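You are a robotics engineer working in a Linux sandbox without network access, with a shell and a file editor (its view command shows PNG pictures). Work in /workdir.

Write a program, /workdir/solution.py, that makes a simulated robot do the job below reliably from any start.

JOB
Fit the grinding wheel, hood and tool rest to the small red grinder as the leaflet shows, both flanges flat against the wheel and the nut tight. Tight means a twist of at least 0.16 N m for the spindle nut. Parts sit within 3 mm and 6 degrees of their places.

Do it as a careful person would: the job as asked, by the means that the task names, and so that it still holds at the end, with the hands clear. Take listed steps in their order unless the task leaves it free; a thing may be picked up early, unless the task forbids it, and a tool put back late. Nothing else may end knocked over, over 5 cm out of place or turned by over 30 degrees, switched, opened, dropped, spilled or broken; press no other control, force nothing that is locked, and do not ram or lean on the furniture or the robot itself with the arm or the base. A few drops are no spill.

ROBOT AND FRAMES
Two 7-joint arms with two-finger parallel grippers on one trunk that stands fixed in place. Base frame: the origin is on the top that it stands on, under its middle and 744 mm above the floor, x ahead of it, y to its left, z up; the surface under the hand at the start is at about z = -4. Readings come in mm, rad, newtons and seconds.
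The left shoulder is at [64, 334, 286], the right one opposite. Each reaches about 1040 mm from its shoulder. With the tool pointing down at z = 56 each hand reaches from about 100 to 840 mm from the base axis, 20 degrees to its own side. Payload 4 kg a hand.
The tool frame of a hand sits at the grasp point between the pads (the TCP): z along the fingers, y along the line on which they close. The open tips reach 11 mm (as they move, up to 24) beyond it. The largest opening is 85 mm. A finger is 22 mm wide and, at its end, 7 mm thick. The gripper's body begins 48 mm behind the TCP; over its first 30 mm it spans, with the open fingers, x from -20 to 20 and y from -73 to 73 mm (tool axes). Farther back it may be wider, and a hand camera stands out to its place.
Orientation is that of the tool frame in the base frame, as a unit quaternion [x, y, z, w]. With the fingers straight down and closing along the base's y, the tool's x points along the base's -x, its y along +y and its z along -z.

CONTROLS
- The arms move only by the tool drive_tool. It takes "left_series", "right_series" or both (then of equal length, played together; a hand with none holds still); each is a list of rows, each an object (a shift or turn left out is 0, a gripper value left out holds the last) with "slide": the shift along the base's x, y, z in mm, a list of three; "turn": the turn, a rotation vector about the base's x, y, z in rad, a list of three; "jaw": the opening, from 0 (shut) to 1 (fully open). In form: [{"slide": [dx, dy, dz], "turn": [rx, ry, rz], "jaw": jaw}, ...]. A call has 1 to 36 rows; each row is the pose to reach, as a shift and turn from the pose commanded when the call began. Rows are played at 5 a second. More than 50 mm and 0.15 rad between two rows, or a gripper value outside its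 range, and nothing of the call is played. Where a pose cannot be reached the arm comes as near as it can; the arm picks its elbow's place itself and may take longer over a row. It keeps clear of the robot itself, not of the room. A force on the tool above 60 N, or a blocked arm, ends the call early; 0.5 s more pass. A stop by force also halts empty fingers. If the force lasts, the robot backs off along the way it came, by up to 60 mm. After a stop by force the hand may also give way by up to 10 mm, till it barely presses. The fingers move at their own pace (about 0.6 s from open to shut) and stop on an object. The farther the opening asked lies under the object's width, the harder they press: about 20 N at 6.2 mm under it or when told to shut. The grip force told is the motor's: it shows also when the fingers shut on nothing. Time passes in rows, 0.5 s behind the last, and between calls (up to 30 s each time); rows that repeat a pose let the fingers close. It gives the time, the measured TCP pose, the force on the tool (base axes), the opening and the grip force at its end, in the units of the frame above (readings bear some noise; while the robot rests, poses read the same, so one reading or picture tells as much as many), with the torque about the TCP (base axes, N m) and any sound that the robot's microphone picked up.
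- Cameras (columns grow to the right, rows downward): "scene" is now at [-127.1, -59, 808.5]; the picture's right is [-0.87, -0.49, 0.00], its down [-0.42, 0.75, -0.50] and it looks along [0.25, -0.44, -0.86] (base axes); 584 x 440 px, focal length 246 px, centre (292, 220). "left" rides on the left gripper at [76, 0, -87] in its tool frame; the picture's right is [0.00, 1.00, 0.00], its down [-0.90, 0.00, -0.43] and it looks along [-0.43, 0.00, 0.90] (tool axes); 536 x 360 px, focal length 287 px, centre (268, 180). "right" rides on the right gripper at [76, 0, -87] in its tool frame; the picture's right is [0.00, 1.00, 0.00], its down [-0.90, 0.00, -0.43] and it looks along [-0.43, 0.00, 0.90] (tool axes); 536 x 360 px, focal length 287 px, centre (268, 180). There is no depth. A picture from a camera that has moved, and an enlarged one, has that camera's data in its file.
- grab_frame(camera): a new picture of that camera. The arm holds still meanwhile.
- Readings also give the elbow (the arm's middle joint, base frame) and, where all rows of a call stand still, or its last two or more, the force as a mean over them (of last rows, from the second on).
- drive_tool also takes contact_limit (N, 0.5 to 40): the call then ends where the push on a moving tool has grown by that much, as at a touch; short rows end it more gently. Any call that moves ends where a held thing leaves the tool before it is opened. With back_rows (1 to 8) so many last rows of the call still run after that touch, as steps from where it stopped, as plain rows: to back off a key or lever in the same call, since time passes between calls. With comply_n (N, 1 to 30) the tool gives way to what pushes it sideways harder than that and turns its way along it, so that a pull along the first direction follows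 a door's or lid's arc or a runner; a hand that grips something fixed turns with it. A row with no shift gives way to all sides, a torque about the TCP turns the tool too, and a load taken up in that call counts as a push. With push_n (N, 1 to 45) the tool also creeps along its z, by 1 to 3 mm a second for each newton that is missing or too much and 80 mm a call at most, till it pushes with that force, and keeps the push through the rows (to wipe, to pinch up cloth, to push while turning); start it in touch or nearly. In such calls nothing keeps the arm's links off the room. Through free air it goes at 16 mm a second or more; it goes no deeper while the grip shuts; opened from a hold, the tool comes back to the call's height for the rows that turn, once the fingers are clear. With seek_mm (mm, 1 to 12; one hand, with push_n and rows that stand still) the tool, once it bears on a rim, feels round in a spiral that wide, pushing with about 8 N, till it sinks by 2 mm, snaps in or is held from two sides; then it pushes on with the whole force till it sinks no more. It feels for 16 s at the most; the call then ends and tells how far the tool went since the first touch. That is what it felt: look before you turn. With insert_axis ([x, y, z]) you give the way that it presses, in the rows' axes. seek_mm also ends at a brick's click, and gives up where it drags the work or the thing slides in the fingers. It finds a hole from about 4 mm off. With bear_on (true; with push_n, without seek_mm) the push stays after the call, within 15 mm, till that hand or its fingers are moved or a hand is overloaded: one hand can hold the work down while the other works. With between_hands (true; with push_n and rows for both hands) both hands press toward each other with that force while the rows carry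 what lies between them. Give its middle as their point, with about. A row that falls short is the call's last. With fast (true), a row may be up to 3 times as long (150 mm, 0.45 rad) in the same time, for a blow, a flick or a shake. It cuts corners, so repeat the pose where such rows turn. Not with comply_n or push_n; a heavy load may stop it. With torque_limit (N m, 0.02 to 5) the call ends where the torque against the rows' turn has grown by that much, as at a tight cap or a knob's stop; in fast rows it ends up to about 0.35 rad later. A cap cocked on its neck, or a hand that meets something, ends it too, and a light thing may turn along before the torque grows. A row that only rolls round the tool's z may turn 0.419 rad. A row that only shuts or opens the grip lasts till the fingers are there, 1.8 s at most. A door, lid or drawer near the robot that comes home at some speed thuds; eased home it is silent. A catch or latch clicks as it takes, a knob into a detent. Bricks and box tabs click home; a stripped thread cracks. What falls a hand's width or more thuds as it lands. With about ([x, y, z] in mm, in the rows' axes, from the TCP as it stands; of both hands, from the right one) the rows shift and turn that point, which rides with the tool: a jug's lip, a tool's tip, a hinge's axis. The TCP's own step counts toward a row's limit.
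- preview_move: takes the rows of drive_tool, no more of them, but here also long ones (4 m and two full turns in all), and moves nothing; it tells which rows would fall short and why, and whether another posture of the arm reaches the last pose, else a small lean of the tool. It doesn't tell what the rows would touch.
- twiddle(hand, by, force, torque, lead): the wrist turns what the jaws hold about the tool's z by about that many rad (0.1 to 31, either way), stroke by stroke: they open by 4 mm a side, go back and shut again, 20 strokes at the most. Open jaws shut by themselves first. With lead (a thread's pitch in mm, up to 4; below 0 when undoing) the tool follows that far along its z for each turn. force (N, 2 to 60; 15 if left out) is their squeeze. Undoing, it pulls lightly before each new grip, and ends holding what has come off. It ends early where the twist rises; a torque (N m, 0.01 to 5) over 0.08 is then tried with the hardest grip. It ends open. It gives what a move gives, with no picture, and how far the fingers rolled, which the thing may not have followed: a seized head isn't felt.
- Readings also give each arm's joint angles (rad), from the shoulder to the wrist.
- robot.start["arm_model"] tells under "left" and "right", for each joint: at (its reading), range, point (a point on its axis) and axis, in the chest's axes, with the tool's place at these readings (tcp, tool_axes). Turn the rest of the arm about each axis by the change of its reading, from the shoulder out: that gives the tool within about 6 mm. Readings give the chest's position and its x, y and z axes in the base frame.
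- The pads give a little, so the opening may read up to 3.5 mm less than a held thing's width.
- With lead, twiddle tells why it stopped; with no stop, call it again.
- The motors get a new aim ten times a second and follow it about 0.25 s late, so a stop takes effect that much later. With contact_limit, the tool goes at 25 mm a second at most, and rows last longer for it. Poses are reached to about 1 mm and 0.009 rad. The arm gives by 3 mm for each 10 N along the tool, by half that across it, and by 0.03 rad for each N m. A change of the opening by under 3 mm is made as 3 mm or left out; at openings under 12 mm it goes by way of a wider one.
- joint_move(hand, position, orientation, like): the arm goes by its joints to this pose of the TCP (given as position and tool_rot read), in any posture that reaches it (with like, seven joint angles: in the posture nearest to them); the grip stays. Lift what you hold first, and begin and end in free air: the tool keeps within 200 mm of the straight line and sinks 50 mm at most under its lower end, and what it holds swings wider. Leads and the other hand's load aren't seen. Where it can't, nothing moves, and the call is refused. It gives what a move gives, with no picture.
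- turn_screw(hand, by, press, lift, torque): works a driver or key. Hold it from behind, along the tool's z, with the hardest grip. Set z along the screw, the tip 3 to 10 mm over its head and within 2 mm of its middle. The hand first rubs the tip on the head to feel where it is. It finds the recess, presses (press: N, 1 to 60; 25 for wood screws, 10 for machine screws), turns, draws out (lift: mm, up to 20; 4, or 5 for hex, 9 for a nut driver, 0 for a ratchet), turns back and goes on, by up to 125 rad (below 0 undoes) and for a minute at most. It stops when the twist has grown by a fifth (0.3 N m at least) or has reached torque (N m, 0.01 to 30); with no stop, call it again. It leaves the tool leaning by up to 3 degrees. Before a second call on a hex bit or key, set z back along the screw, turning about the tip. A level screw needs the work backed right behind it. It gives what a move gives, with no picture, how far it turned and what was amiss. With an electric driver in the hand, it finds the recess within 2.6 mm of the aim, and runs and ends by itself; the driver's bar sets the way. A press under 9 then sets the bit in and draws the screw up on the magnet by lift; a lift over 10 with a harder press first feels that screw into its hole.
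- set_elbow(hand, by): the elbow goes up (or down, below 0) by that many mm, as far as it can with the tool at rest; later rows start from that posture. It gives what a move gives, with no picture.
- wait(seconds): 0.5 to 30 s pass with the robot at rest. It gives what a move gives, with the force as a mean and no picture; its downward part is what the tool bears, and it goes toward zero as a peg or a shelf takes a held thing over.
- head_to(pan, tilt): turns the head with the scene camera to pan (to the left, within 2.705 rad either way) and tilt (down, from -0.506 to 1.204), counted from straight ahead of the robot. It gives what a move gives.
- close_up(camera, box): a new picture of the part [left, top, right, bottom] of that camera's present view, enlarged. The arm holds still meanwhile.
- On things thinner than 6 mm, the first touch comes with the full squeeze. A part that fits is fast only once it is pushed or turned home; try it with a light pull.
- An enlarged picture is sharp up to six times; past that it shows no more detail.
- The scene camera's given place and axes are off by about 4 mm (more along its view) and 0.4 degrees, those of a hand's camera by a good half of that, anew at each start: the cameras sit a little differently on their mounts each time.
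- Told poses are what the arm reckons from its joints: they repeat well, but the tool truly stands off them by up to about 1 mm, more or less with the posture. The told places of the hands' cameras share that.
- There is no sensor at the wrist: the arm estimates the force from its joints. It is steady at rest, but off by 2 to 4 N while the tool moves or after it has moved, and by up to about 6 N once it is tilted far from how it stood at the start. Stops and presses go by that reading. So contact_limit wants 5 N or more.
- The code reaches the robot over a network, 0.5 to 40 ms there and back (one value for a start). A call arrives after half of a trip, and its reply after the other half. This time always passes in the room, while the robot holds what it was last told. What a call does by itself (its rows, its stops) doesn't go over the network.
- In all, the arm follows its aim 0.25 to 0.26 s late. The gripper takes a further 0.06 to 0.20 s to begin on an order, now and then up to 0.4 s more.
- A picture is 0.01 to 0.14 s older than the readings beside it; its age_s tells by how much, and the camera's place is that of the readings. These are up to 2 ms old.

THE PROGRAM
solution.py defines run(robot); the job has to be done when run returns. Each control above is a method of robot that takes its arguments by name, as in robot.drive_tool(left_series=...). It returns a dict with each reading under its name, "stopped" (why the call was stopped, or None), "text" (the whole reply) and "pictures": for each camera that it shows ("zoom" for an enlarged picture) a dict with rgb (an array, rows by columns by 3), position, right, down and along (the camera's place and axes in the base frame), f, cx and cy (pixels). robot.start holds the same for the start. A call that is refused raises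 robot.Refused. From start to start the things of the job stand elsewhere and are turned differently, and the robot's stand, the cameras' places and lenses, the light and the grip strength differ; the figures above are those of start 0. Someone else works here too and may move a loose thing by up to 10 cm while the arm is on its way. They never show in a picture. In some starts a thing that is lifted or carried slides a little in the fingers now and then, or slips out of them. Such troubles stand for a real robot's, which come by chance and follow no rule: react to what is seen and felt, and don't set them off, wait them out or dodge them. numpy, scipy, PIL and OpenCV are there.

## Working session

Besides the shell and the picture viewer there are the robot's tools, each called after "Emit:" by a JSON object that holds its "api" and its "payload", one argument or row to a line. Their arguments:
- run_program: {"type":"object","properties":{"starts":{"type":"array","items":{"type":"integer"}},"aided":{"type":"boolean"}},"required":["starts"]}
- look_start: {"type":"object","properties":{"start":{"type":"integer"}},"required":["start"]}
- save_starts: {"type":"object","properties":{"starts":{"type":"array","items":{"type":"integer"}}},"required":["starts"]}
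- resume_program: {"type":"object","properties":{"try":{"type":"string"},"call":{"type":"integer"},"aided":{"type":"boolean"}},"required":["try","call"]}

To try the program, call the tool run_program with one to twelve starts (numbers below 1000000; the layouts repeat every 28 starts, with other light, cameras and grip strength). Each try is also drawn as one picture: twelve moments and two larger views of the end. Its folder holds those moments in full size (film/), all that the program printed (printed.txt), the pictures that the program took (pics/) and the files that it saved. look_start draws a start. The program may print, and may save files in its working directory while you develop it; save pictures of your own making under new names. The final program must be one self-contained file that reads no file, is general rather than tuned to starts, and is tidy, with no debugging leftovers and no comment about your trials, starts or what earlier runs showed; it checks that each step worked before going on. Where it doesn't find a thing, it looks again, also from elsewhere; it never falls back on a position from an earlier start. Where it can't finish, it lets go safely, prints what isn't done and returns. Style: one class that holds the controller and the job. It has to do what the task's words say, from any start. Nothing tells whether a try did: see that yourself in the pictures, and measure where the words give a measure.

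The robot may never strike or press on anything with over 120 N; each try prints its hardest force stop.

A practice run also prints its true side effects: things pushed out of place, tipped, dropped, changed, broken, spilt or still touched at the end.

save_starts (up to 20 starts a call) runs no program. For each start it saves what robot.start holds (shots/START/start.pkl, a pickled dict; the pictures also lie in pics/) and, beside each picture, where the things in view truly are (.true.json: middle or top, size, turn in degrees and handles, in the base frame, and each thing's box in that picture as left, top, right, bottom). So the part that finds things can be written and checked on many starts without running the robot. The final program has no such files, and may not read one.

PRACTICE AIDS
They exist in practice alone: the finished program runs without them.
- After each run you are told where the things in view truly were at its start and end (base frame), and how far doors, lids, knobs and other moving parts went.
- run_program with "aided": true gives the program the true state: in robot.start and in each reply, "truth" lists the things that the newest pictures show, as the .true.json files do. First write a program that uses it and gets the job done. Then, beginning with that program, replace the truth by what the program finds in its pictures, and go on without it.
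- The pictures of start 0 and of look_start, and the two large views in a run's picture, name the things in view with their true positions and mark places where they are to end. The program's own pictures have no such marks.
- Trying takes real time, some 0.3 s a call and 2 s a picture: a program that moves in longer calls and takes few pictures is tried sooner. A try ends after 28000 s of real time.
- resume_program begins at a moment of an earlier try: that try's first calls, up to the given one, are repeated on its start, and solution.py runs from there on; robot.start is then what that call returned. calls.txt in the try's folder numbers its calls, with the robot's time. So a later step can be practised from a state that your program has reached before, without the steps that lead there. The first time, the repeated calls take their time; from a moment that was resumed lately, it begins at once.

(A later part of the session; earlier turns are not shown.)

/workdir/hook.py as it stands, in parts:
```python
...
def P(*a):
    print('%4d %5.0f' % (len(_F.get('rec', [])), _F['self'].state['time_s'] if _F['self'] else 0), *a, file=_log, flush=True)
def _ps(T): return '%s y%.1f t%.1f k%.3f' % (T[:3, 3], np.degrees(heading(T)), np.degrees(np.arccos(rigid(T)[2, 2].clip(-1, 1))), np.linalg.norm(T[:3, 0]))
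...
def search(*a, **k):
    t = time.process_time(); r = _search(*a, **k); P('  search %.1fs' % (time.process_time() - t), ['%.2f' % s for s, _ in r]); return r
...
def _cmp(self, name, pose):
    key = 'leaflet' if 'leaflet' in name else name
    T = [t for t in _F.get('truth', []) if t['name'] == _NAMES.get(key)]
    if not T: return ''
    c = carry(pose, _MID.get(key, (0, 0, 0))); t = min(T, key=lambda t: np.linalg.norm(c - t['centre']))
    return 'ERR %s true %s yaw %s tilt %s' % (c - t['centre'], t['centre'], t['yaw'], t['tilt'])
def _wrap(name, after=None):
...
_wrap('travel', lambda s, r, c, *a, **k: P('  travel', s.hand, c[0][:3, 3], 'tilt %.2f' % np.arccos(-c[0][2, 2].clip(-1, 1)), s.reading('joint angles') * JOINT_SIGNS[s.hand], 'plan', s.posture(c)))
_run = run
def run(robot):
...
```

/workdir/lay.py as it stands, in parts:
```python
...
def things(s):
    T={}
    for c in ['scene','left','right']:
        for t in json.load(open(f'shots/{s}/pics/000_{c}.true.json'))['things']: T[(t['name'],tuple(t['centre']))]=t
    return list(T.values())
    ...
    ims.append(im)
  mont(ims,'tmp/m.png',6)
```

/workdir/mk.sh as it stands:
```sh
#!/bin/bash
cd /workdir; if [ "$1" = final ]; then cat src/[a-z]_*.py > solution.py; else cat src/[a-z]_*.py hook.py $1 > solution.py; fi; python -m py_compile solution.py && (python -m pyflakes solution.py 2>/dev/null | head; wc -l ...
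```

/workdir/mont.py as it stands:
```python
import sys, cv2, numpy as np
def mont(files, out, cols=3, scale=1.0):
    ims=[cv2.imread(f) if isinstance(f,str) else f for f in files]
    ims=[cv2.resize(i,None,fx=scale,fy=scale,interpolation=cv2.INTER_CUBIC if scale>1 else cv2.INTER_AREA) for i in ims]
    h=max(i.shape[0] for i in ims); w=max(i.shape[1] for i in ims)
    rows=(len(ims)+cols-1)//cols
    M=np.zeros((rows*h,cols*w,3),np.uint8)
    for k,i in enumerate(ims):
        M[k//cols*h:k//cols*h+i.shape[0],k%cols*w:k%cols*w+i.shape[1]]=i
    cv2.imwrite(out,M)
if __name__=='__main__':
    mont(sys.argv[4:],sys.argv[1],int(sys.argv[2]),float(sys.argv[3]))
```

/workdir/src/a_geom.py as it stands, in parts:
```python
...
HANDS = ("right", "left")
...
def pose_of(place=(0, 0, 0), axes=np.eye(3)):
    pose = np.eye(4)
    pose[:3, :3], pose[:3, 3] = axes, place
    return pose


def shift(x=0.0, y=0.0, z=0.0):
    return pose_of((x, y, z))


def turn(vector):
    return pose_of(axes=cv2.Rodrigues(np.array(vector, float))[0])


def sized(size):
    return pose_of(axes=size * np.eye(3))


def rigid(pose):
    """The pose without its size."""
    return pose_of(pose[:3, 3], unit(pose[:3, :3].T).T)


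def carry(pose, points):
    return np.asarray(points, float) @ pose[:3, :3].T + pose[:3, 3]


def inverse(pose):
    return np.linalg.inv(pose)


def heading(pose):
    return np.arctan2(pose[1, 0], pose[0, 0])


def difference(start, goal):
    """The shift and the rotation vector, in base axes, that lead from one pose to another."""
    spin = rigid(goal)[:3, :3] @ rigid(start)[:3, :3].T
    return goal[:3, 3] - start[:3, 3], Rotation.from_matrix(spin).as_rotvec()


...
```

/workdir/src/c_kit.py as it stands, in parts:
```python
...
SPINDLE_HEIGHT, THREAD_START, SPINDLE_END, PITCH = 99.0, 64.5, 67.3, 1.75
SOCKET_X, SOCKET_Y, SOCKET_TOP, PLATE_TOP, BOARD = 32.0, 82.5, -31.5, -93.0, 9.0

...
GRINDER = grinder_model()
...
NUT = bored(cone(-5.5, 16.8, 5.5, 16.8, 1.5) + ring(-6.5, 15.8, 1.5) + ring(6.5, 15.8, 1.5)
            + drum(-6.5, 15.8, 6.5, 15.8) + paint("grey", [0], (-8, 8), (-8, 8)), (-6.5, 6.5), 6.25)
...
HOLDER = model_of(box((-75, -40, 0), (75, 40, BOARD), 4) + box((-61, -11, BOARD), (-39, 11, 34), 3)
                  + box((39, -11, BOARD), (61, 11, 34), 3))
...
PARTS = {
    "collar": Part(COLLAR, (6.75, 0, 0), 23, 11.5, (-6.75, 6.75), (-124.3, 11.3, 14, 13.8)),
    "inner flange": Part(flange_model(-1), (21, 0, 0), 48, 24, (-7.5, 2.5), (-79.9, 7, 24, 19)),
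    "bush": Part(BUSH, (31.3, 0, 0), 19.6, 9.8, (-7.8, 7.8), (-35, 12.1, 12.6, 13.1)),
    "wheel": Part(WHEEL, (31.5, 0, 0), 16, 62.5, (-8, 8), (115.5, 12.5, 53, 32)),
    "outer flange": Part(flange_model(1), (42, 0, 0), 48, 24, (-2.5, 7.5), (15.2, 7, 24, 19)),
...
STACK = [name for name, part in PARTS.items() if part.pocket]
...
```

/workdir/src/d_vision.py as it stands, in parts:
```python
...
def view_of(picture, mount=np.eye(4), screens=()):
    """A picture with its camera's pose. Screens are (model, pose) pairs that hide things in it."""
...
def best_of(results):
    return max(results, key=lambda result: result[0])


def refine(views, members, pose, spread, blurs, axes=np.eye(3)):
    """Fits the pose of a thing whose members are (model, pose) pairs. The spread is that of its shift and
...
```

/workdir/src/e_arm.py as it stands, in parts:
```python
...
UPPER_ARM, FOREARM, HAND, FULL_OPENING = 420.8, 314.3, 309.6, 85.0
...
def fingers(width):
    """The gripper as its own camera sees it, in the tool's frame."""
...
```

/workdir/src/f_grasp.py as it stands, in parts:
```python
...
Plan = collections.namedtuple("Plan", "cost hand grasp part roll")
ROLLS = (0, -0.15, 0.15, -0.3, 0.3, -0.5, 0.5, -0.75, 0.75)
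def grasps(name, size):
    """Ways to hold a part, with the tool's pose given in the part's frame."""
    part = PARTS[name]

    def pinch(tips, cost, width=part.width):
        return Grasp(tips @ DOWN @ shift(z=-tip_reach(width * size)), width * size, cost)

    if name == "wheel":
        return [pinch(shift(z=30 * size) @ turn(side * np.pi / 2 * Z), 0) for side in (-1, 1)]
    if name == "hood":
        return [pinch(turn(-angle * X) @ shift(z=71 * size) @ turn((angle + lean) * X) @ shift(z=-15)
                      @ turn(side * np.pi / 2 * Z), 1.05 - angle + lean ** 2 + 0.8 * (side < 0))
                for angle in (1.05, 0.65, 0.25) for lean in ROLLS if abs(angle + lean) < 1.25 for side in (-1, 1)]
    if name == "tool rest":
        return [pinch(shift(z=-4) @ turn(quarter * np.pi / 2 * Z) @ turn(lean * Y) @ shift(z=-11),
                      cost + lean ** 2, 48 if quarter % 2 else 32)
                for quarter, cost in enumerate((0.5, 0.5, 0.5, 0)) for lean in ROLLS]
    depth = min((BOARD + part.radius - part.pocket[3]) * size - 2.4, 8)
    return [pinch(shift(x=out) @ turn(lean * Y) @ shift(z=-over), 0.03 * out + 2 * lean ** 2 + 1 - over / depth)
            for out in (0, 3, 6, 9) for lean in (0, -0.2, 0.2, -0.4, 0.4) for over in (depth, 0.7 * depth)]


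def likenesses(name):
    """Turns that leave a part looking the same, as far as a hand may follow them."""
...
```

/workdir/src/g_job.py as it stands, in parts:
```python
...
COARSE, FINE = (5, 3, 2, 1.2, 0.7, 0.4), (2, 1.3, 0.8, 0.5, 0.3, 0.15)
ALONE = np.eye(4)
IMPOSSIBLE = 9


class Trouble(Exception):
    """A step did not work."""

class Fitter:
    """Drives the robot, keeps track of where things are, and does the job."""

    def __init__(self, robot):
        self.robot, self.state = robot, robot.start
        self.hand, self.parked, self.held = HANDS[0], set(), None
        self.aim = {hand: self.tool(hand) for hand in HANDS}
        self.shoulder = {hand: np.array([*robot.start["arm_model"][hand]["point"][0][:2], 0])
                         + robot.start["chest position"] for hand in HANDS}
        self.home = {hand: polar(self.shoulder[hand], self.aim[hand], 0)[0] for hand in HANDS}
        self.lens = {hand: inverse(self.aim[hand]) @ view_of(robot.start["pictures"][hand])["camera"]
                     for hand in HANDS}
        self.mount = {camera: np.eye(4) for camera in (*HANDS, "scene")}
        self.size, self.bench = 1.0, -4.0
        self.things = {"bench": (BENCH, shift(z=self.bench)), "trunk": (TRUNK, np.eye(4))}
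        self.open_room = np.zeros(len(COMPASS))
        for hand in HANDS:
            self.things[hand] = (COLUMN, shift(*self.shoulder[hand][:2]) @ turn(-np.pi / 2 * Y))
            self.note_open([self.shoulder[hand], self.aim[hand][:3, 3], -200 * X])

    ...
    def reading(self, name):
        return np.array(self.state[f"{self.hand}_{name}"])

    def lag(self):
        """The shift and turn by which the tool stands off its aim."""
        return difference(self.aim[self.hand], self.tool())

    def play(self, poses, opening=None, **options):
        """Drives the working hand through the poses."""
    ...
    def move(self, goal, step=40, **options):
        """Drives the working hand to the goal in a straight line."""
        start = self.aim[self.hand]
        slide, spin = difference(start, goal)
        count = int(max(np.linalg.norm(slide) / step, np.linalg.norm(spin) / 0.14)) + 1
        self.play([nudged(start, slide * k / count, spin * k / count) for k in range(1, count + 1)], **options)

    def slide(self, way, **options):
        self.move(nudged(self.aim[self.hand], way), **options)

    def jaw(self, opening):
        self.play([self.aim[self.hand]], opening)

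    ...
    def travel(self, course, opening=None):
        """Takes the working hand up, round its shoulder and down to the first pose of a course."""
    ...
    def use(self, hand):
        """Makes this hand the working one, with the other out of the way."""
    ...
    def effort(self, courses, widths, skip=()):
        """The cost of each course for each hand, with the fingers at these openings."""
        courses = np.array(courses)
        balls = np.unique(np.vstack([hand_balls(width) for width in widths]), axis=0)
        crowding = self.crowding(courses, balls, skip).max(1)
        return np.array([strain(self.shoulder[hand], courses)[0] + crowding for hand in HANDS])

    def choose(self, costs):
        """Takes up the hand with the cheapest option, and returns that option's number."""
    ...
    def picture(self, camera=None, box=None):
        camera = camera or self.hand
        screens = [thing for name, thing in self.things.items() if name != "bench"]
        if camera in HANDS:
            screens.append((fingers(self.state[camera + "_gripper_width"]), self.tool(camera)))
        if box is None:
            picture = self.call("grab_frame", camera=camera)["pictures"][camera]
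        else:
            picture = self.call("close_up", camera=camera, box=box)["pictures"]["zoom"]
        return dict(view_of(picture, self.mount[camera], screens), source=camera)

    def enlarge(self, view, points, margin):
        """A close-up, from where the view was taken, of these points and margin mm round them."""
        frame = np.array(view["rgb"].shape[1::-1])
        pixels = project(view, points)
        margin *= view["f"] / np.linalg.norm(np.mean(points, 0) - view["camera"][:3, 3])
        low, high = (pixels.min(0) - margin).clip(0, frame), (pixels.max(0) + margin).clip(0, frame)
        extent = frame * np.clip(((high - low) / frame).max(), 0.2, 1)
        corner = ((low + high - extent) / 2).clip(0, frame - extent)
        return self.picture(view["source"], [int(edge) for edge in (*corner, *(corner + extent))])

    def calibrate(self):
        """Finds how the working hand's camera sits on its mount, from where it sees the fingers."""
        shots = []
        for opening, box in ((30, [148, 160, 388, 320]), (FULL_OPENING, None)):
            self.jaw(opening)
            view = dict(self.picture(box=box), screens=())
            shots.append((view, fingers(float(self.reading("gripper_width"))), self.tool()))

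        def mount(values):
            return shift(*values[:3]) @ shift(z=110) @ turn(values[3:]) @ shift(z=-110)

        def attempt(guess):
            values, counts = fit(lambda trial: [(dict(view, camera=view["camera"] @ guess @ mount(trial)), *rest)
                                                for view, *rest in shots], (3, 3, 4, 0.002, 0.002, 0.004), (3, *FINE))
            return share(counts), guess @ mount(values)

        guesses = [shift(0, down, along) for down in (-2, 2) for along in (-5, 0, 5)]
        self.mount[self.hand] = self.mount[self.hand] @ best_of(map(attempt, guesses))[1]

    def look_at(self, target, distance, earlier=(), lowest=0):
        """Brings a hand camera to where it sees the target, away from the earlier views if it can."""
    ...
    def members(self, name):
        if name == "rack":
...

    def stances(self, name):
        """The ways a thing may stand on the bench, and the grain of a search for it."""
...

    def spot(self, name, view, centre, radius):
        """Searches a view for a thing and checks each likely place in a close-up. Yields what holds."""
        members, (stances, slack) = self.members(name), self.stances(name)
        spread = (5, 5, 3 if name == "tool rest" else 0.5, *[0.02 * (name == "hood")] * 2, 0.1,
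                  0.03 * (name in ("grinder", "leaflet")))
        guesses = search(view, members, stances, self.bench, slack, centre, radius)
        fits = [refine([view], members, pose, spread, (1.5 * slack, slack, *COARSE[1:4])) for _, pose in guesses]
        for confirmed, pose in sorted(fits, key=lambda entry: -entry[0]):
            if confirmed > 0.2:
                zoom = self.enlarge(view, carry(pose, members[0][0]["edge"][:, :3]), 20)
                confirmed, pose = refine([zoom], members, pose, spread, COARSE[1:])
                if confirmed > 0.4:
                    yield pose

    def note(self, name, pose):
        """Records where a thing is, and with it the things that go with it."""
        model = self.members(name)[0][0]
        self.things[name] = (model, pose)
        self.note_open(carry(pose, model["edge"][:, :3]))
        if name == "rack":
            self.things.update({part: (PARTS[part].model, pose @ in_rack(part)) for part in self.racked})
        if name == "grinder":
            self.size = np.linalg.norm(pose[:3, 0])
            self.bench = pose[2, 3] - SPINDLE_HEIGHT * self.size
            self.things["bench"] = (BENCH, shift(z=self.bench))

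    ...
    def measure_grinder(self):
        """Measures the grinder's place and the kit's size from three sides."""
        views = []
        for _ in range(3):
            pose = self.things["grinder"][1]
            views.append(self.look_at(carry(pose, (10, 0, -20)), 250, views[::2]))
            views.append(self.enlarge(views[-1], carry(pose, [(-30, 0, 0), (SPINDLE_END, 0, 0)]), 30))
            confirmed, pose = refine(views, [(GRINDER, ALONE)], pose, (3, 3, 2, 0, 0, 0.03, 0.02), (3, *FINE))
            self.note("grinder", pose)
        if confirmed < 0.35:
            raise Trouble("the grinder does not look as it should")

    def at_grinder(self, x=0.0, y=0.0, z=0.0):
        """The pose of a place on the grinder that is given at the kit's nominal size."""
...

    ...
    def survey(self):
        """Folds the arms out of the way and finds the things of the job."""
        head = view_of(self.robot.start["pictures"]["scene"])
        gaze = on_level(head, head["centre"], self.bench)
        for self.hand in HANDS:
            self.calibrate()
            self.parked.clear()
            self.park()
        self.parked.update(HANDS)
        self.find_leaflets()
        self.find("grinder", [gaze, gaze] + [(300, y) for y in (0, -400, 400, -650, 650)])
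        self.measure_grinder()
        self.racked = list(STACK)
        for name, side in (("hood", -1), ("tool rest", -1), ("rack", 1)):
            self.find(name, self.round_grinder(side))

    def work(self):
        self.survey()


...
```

```bash
cd /workdir && cat > ov.py <<'E'
import sys,glob,cv2,numpy as np
from mont import mont
# ov.py RUN:START:n,n,n ...
ims=[]
for a in sys.argv[1:]:
    r,s,ns=a.split(':'); d=f'runs/{int(r):03d}_start{s}'
    for n in ns.split(','):
        f=glob.glob(f'{d}/pics/{int(n[1:]):03d}_*.png' if n[0]=='p' else f'{d}/film/{int(n[1:]):02d}_*' if n[0]=='f' else f'{d}/o{int(n):03d}_*')[0]; im=cv2.imread(f)
        parts=[cv2.resize(im,(536,360))] if n[0] in 'pf' else np.split(im,im.shape[1]//536,1)
        for p in parts:
            p=p.copy(); cv2.putText(p,f'{s}:{n}',(3,14),0,.5,(0,255,255)); ims.append(p)
mont(ims,'tmp/m.png',min(3,len(ims)) if len(ims)!=4 else 2,1)
E
python ov.py 18:0:31,37,43,49,1 >/dev/null; python ov.py 18:0:31,37,43,49,40
```

```text
(no output)
```

View /workdir/tmp/m.png

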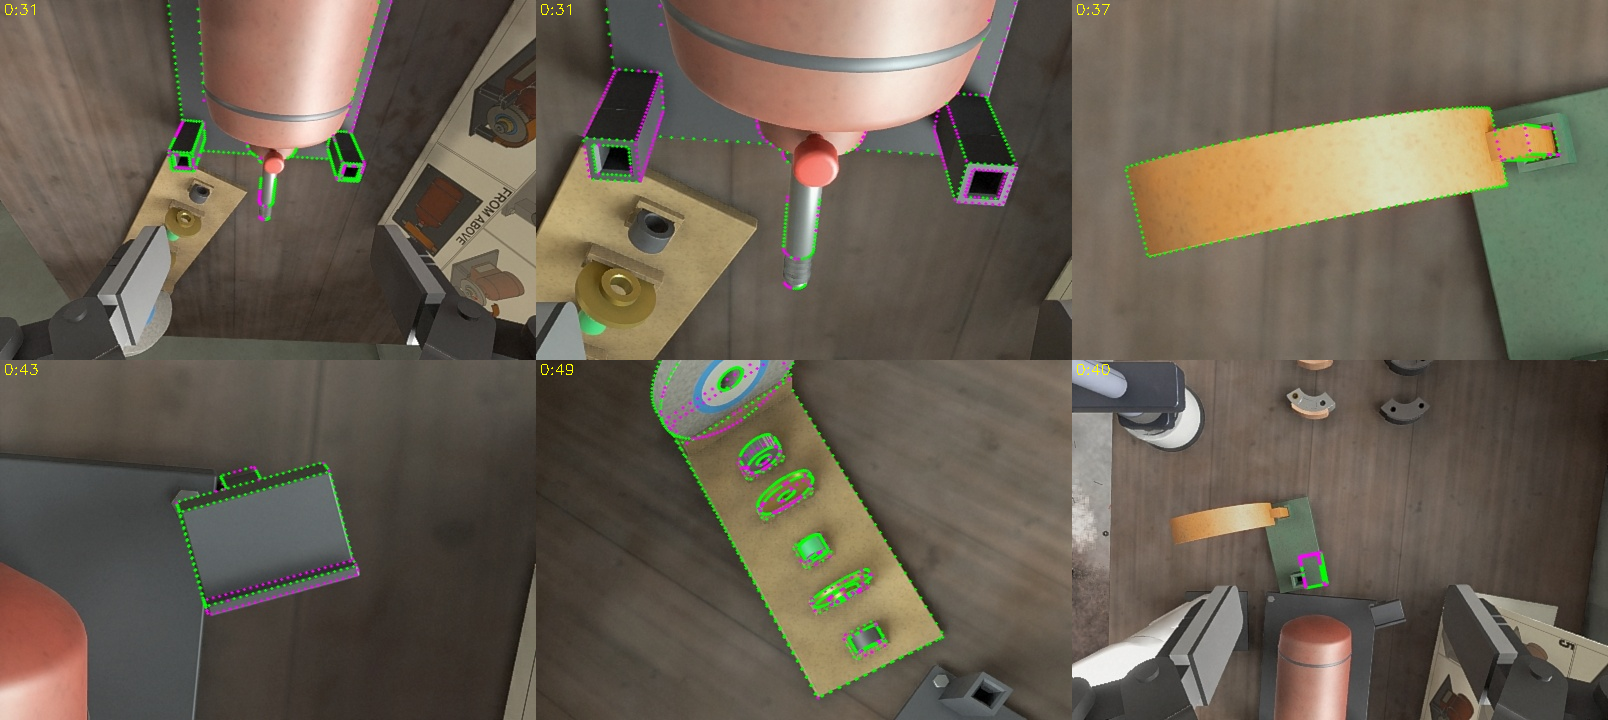

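```bash
cd /workdir && python - <<'E'
p='src/g_job.py'; s=open(p).read()
def rep(a,b):
    global s
    assert s.count(a)==1,(s.count(a),a); s=s.replace(a,b)
rep('''        screens = [thing for name, thing in self.things.items() if name != "bench"]
        if camera in HANDS:
            screens.append((fingers(self.state[camera + "_gripper_width"]), self.tool(camera)))
''','''        screens = [thing for name, thing in self.things.items() if name not in ("bench", "trunk")]
        if camera in HANDS:
            screens += [self.things["trunk"], (fingers(self.state[camera + "_gripper_width"]), self.tool(camera))]
''')
rep('''        guesses = [shift(0, down, along) for down in (-2, 2) for along in (-5, 0, 5)]
''','''        guesses = [shift(z=along) for along in (-4, 4)]
''')
rep('''        self.size, self.bench = 1.0, -4.0
''','''        self.size, self.bench, self.racked = 1.0, -4.0, list(STACK)
''')
rep('''        self.racked = list(STACK)
''','')
a=s.index('    def spot('); b=s.index('    def note(')
s=s[:a]+'''    def spot(self, name, view, centre, radius):
        """Searches a view for a thing and checks the likely places in close-ups. Returns what holds, best first."""
        members, (stances, slack) = self.members(name), self.stances(name)
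        spread = (5, 5, 3 * (name == "tool rest"), *[0.02 * (name == "hood")] * 2, 0.1,
                  0.03 * (name in ("grinder", "leaflet")))
        guesses, found = search(view, members, stances, self.bench, slack, centre, radius), []
        for score, pose in guesses:
            if score > max(0.25, 0.75 * guesses[0][0]):
                pose = refine([view], members, pose, spread, (1.5 * slack, slack, *COARSE[1:4]))[1]
                zoom = self.enlarge(view, carry(pose, members[0][0]["edge"][:, :3]), 20)
                confirmed, pose = refine([zoom], members, pose, spread, COARSE[1:])
                if confirmed > 0.4:
                    found.append((confirmed + 0.5 * score, pose))
        return [pose for _, pose in sorted(found, key=lambda entry: -entry[0])]

'''+s[b:]
rep('''        if name == "grinder":
            self.size''','''        if name == "hood":
            socket = carry(pose, (0, SOCKET_Y, -45))
            self.things["holder"] = (HOLDER, shift(*socket[:2], self.bench) @ turn(heading(pose) * Z)
                                     @ sized(self.size) @ shift(x=50))
        if name == "grinder":
            self.size''')
rep("carry(pose, (10, 0, -20)), 250","carry(pose, (35, 0, -20)), 250")
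a=s.index('    def work(')
s=s[:a]+'''    # ------------------------------------------------------------ taking a part

    def way_in(self, name):
        """A part's seat, the direction from which it comes, and how far out it meets what it has to pass."""
        part = PARTS[name]
        if name not in STACK:
            return self.at_grinder(*part.seat), Z, [PEG_DEPTH * self.size]
        ends = [SPINDLE_END] + [PARTS["bush"].seat[0] + PARTS["bush"].faces[1]] * (name == "wheel")
        return self.at_grinder(*part.seat), X, [(end - part.faces[0] - part.seat[0]) * self.size for end in ends]

    def course_in(self, name, tool, roll):
        """Where the tool starts and ends when it fits a part that it holds so."""
        seat, way, gates = self.way_in(name)
        stages = [(gates[0] + STAND_OFF, roll), (0, roll)]
        if name == "nut":
            stages[1:] = [((THREAD_START - PARTS[name].seat[0]) * self.size, roll - angle) for angle in (0, 0.6)]
        return [seat @ shift(*out * way) @ turn(angle * X) @ tool for out, angle in stages]

    def plan(self, name):
        """The easiest way to take a part from where it is to its seat."""
        poses = np.array([rigid(self.things[name][1]) @ likeness for likeness in likenesses(name)])
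        rolls, plans = np.array(ROLLS if name in STACK else [0]), []
        for grasp in grasps(name, self.size):
            widths = (grasp.width, grasp.width + PLAY)
            take = self.effort([approach(pose @ grasp.tool) for pose in poses], widths, [name])
            take += 3 * (1 - poses[:, 2, 2])
            put = self.effort([self.course_in(name, grasp.tool, roll) for roll in rolls], widths, [name])
            put += 1.5 * (rolls - 0.3 * (name == "nut")) ** 2
            plans += [Plan(take[k].min() + put[k].min() + grasp.cost + 0.4 * (hand in self.parked),
                           hand, grasp, poses[take[k].argmin()], rolls[put[k].argmin()])
                      for k, hand in enumerate(HANDS)]
        best = min(plans, key=lambda plan: plan.cost)
        if best.cost > IMPOSSIBLE:
            raise Trouble(f"no hand can bring the {name} to its place")
        return best

    def sight(self, name, pose, spread):
        """Looks closely at a part that should be near this pose. Returns its pose, or None."""
        model, pose = PARTS[name].model, pose @ sized(self.size)
        zoom = self.enlarge(self.blank_view(), carry(pose, model["edge"][:, :3]), 14)
        guesses = [pose] + [pose @ ABOUT_FACE] * ("flange" in name or name == "tool rest")
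        confirmed, pose = best_of(refine([zoom], [(model, ALONE)], guess, spread, (3, *FINE)) for guess in guesses)
        return rigid(pose) if confirmed > 0.4 else None

    def take(self, name):
        """Goes to a part, looks at it on the way down, grips it and lifts it clear."""
        plan = self.plan(name)
        self.use(plan.hand)
        pose, grasp = plan.part, plan.grasp
        self.travel(approach(pose @ grasp.tool), FULL_OPENING)
        spread = (3, 3, 0.1, 0, 0, 0.04, 0) if name in STACK else (3, 3, 1, 0.01, 0.01, 0.04, 0)
        for stage in (1, 2):
            seen = self.sight(name, pose, spread)
            if seen is None:
                raise Lost(f"the {name} is not where it was")
            self.things[name] = (PARTS[name].model, seen @ sized(self.size))
            if np.linalg.norm(difference(pose, seen)[1]) > 0.3:
                raise Trouble(f"the {name} stands otherwise than it seemed")
            pose = seen
            if stage == 1:
                self.move(approach(pose @ grasp.tool)[1])
        self.move(approach(pose @ grasp.tool)[1], opening=grasp.width + PLAY)
        self.move(pose @ grasp.tool, contact_limit=8)
        self.jaw(0)
        if abs(self.reading("gripper_width") - grasp.width) > 3:
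            raise Trouble(f"the fingers missed the {name}")
        held = inverse(self.tool()) @ pose
        self.held = (name, shift(y=inverse(grasp.tool)[1, 3] - held[1, 3]) @ held)
        del self.things[name]
        self.racked = [part for part in self.racked if part != name]
        self.slide(32 * (pose[:3, 2] if name == "hood" else Z), step=8)
        return plan

    # ------------------------------------------------------------ fitting a part

    def measure_held(self):
        """Measures, in the same pictures, how the part sits in the fingers and where the grinder stands."""
        (name, held), tool = self.held, self.tool()
        model, guess = PARTS[name].model, tool @ held @ sized(self.size)
        wide = self.picture()
        views = [wide, self.enlarge(wide, carry(guess, model["edge"][:, :3]), 16)]
        spread = (2, 0.5, 2, 0.02, 0.04, 0.02, 0)
        confirmed, pose = refine(views[1:], [(model, ALONE)], guess, spread, FINE, tool[:3, :3])
        if confirmed < 0.3:
            raise Trouble(f"the {name} does not show in the fingers")
        self.held = (name, inverse(tool) @ rigid(pose))
        for view in views:
            view["screens"].append((model, pose))
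        self.remeasure_grinder(views)

    def remeasure_grinder(self, views):
        confirmed, pose = refine(views, [(GRINDER, ALONE)], self.things["grinder"][1],
                                 (0.3, 0.3, 0.15, 0, 0, 0.001, 0), FINE)
        if confirmed > 0.3:
            self.things["grinder"] = (GRINDER, pose)

    def insert(self, name, roll):
        """Slides the held part to its seat. Where it catches, it backs off and tries a little aside."""
        self.travel(self.course_in(name, inverse(self.held[1]), roll))
        end = (THREAD_START - PARTS[name].seat[0]) * self.size * (name == "nut")
        for across, up in ((0, 0), (0, 0), (0, 1.6), (0, -1.6), (1.6, 0), (-1.6, 0), (0, 3), (0, -3)):
            self.measure_held()
            seat, way, gates = self.way_in(name)
            aside = across * Y + up * np.cross(way, Y)

            def station(out, angle=roll):
                return seat @ shift(*aside + out * way) @ turn(angle * X) @ inverse(self.held[1])

            self.move(station(gates[0] + 5))
            for out in [gate - depth for gate in gates for depth in (3, 7)] + [end - 3]:
                self.move(station(out), step=2)
                reached = out + self.lag()[0] @ seat[:3, :3] @ way
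                if reached > out + 2.2:
                    break
            if reached < end + 2.5:
                if name == "nut":
                    self.move(station(end - 3, roll - 0.6))
                return
            self.move(station(gates[0] + STAND_OFF), step=5)
        raise Trouble(f"the {name} does not go to its seat")

    def let_go(self):
        """Opens the fingers a little and draws the hand back along them."""
        name, held = self.held
        self.things[name], self.held = (PARTS[name].model, self.tool() @ held @ sized(self.size)), None
        self.move(self.tool())
        self.jaw(self.reading("gripper_width") + PLAY)
        self.move(approach(self.aim[self.hand])[1], step=10)

    def off_seat(self, name):
        """How far, in mm and rad, a part that is in view stands from its seat."""
        seat = self.way_in(name)[0]
        guess = pose_of(self.things[name][1][:3, 3], seat[:3, :3])
        spread = (1, 0.2, 0.1, 0, 0.01, 0.01, 0) if name in STACK else (1, 1, 1, 0.02, 0.02, 0.02, 0)
        pose = self.sight(name, guess, spread, seat[:3, :3])
        if pose is None:
            raise Lost(f"the {name} is not in its place")
        self.things[name] = (PARTS[name].model, pose @ sized(self.size))
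        return np.linalg.norm(difference(seat, pose), axis=1)

    # ------------------------------------------------------------ tightening the nut

    def twist(self):
        """The torque on the tool about the spindle, in N m."""
        spindle = self.at_grinder()
        lever = (self.tool()[:3, 3] - spindle[:3, 3]) / 1000
        return spindle[:3, 0] @ (self.reading("torque") + np.cross(lever, self.reading("contact_force")))

    def tighten(self):
        """Turns the nut down stroke by stroke, till the twist stays well over what is asked."""
        seat = self.way_in("nut")[0]
        options = [(grasp.tool @ side, grasp.cost + 0.5 * (side is ABOUT_FACE) - sweep + middle ** 2,
                    np.linspace(middle + sweep / 2, middle - sweep / 2, int(sweep / 0.14) + 2))
                   for grasp in grasps("nut", self.size)[::2] if grasp.tool[0, 3] > 2
                   for side in (ALONE, ABOUT_FACE) for sweep in (1.2, 0.8, 0.5) for middle in (0, -0.3, 0.3, -0.6, 0.6)]
        width = PARTS["nut"].width * self.size
        courses = [[*approach(seat @ turn(rolls[0] * X) @ tool)[1:],
                    *(seat @ turn(roll * X) @ tool for roll in (rolls.mean(), rolls[-1]))] for tool, _, rolls in options]
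        choice = self.choose(self.effort(courses, (width, width + PLAY), ["nut"]) + [cost for _, cost, _ in options])
        tool, _, rolls = options[choice]
        self.travel(courses[choice], FULL_OPENING)
        self.remeasure_grinder([self.picture()])
        seat = self.way_in("nut")[0]
        self.move(seat @ turn(rolls[0] * X) @ tool, contact_limit=8, opening=width + PLAY)
        thread = (THREAD_START - PARTS["nut"].seat[0]) / PITCH * 2 * np.pi
        turned, twists = 0, [0] * 4
        while np.mean(twists[-4:]) < 1.4 * TIGHT or np.median(twists[-3:]) < TIGHT:
            if turned > 1.7 * thread:
                raise Trouble("the nut does not come tight")
            stroke = [seat @ turn(roll * X) @ tool for roll in (rolls[:4] if twists[-1] > 1.4 * TIGHT else rolls)]
            self.jaw(0)
            self.play([shift(*-seat[:3, 0]) @ pose for pose in stroke[1:]])
            loaded = self.twist()
            self.jaw(width + PLAY)
            twists.append(loaded - self.twist())
            turned += rolls[0] - rolls[len(stroke) - 1]
            self.play(stroke[-2::-1])
        self.things["nut"] = (NUT, seat @ sized(self.size))
        self.move(approach(self.aim[self.hand])[1], step=10)

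    # ------------------------------------------------------------ the whole job

    def fit_part(self, name):
        for _ in range(4):
            try:
                self.insert(name, self.take(name).roll)
                self.let_go()
                if name == "nut":
                    self.tighten()
                self.jaw(FULL_OPENING)
                distance, angle = self.off_seat(name)
                if distance < 2.8 and angle < 0.1:
                    return
            except Trouble as trouble:
                print(trouble)
                if self.held:
                    raise
                self.slide(60 * Z)
        raise Trouble(f"the {name} is not fitted")

    def work(self):
        self.survey()
        for name in PARTS:
            self.fit_part(name)
        self.look_at(self.at_grinder(SOCKET_X)[:3, 3], 300)


def run(robot):
    Fitter(robot).work()
'''
rep('''    def sight(self, name, pose, spread):''','''    def sight(self, name, pose, spread, axes=np.eye(3)):''')
rep('''best_of(refine([zoom], [(model, ALONE)], guess, spread, (3, *FINE)) for guess in guesses)''','''best_of(refine([zoom], [(model, ALONE)], guess, spread, (3, *FINE), axes)
                                  for guess in guesses)''')
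rep('''    def enlarge(''','''    def blank_view(self):
        """The working hand's camera as it stands now, for choosing a close-up without a new picture."""
        return dict(view_of(self.robot.start["pictures"][self.hand]), source=self.hand,
                    camera=self.tool() @ self.lens[self.hand] @ self.mount[self.hand])

    def enlarge(''')
rep('''IMPOSSIBLE = 9
''','''IMPOSSIBLE, PLAY, STAND_OFF, TIGHT = 9, 10, 14, 0.16
''')
rep('''class Fitter:''','''class Lost(Trouble):
    """A part is not where it should be."""


class Fitter:''')
open(p,'w').write(s)
p='src/c_kit.py'; s=open(p).read()
rep("SOCKET_TOP, PLATE_TOP, BOARD = 32.0, 82.5, -31.5,","SOCKET_TOP, PEG_DEPTH, PLATE_TOP, BOARD = 32.0, 82.5, -31.5, 23.0,")
open(p,'w').write(s)
p='src/f_grasp.py'; s=open(p).read()
s=s.rstrip()+'''


def approach(tool):
    """The poses by which the tool comes to a grip, along its fingers."""
    return [tool @ shift(z=-back) for back in (130, 45, 0)]


'''
open(p,'w').write(s)
p='hook.py'; s=open(p).read()
rep('''_run = run''','''_wrap('plan', lambda s, r, n: P('PLAN', n, r.hand, 'cost %.2f' % r.cost, 'grasp', r.grasp.tool[:3, 3], r.grasp.tool[:3, 0], 'pick tilt %.2f' % np.arccos(r.part[2, 2].clip(-1, 1)), 'roll', r.roll))
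_wrap('sight', lambda s, r, n, *a: P('sight', n, None if r is None else _ps(r) + ' ' + _cmp(s, n, r @ sized(s.size))))
_wrap('off_seat', lambda s, r, n: P('OFF', n, '%.1f %.3f' % tuple(r), (inverse(s.way_in(n)[0]) @ s.things[n][1])[:3, 3]))
_wrap('measure_held', lambda s, r: P('held', s.held[0], s.held[1][:3, 3], _cmp(s, s.held[0], s.tool() @ s.held[1] @ sized(s.size)), 'G', _ps(s.things['grinder'][1])))
def _mv(s, r, *a, **k):
    fr = sys._getframe(2)
    if fr.f_code.co_name == 'insert':
        R = s.at_grinder()[:3, :3]; P('  push', round(fr.f_locals.get('out', 99), 1), 'lag', s.lag()[0] @ R, 'F', s.reading('contact_force') @ R, 'w', s.reading('gripper_width'))
    if fr.f_code.co_name == 'tighten' and 'twists' in fr.f_locals: P('TWISTS', (100 * np.array(fr.f_locals['twists'][4:])).astype(int), 'turned %.1f' % fr.f_locals['turned'], fr.f_locals['rolls'][[0, -1]])
_wrap('move', _mv)
for _n in ('take', 'insert', 'tighten', 'find'): _wrap(_n)
_run = run''')
open(p,'w').write(s)
E
./mk.sh
```

```text
1299 solution.py
```

Emit:
{"api": "run_program", "payload": {
  "starts": [1],
  "aided": true
}}

```text
start 1: the program ran to its end; ended at 662 s after 498 calls; force stops 0; side effects: wf hood is still touched; picture: runs/019_start1/film.png
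truly, at the start (base frame, mm): spacer collar middle [314.0, -565.0, 18.0], turned 21.0 degrees; wheel flange middle [328.0, -602.0, 30.0], turned -159.0 degrees; reducing bush middle [344.0, -644.0, 16.0], turned 21.0 degrees; grinding wheel middle [395.0, -776.0, 66.0], turned 21.0 degrees; wheel flange middle [362.0, -690.0, 30.0], turned 21.0 degrees; tool rest middle [365.0, -175.0, 26.0], turned 89.0 degrees; wheel hood middle [181.0, -70.0, 66.0], turned -107.0 degrees; spindle nut middle [376.0, -728.0, 23.0], turned 21.0 degrees; wheel rack middle [356.0, -675.0, 13.0], turned -69.0 degrees; burnt clutch shoe middle [359.0, 77.0, 9.0], turned -76.0 degrees
truly, at the end (base frame, mm): spacer collar middle [316.0, -444.0, 92.0], turned 7.0 degrees; grinding wheel middle [319.0, -467.0, 91.0], turned 7.0 degrees; tool rest middle [365.0, -175.0, 26.0], turned 89.0 degrees; wheel hood middle [336.0, -466.0, 135.0], turned -84.0 degrees; spindle nut middle [322.0, -490.0, 92.0], turned 7.0 degrees; leaflet middle [603.0, -391.0, 138.0], turned -92.0 degrees; wheel rack middle [356.0, -675.0, 13.0], turned -69.0 degrees; peg holder middle [222.0, -137.0, 14.0], turned -107.0 degrees
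the hood does not go to its seat
oll)
    ~~~~~~~~~~~^^^^^^^^^^^^^^^^^^^^^^^^^^^^
  File "solution.py", line 1263, in g
    try: r = f(self, *a, **k)
             ~^^^^^^^^^^^^^^^
  File "solution.py", line 1127, in insert
    raise Trouble(f"the {name} does not go to its seat")
<run_path>.Trouble: the hood does not go to its seat
```

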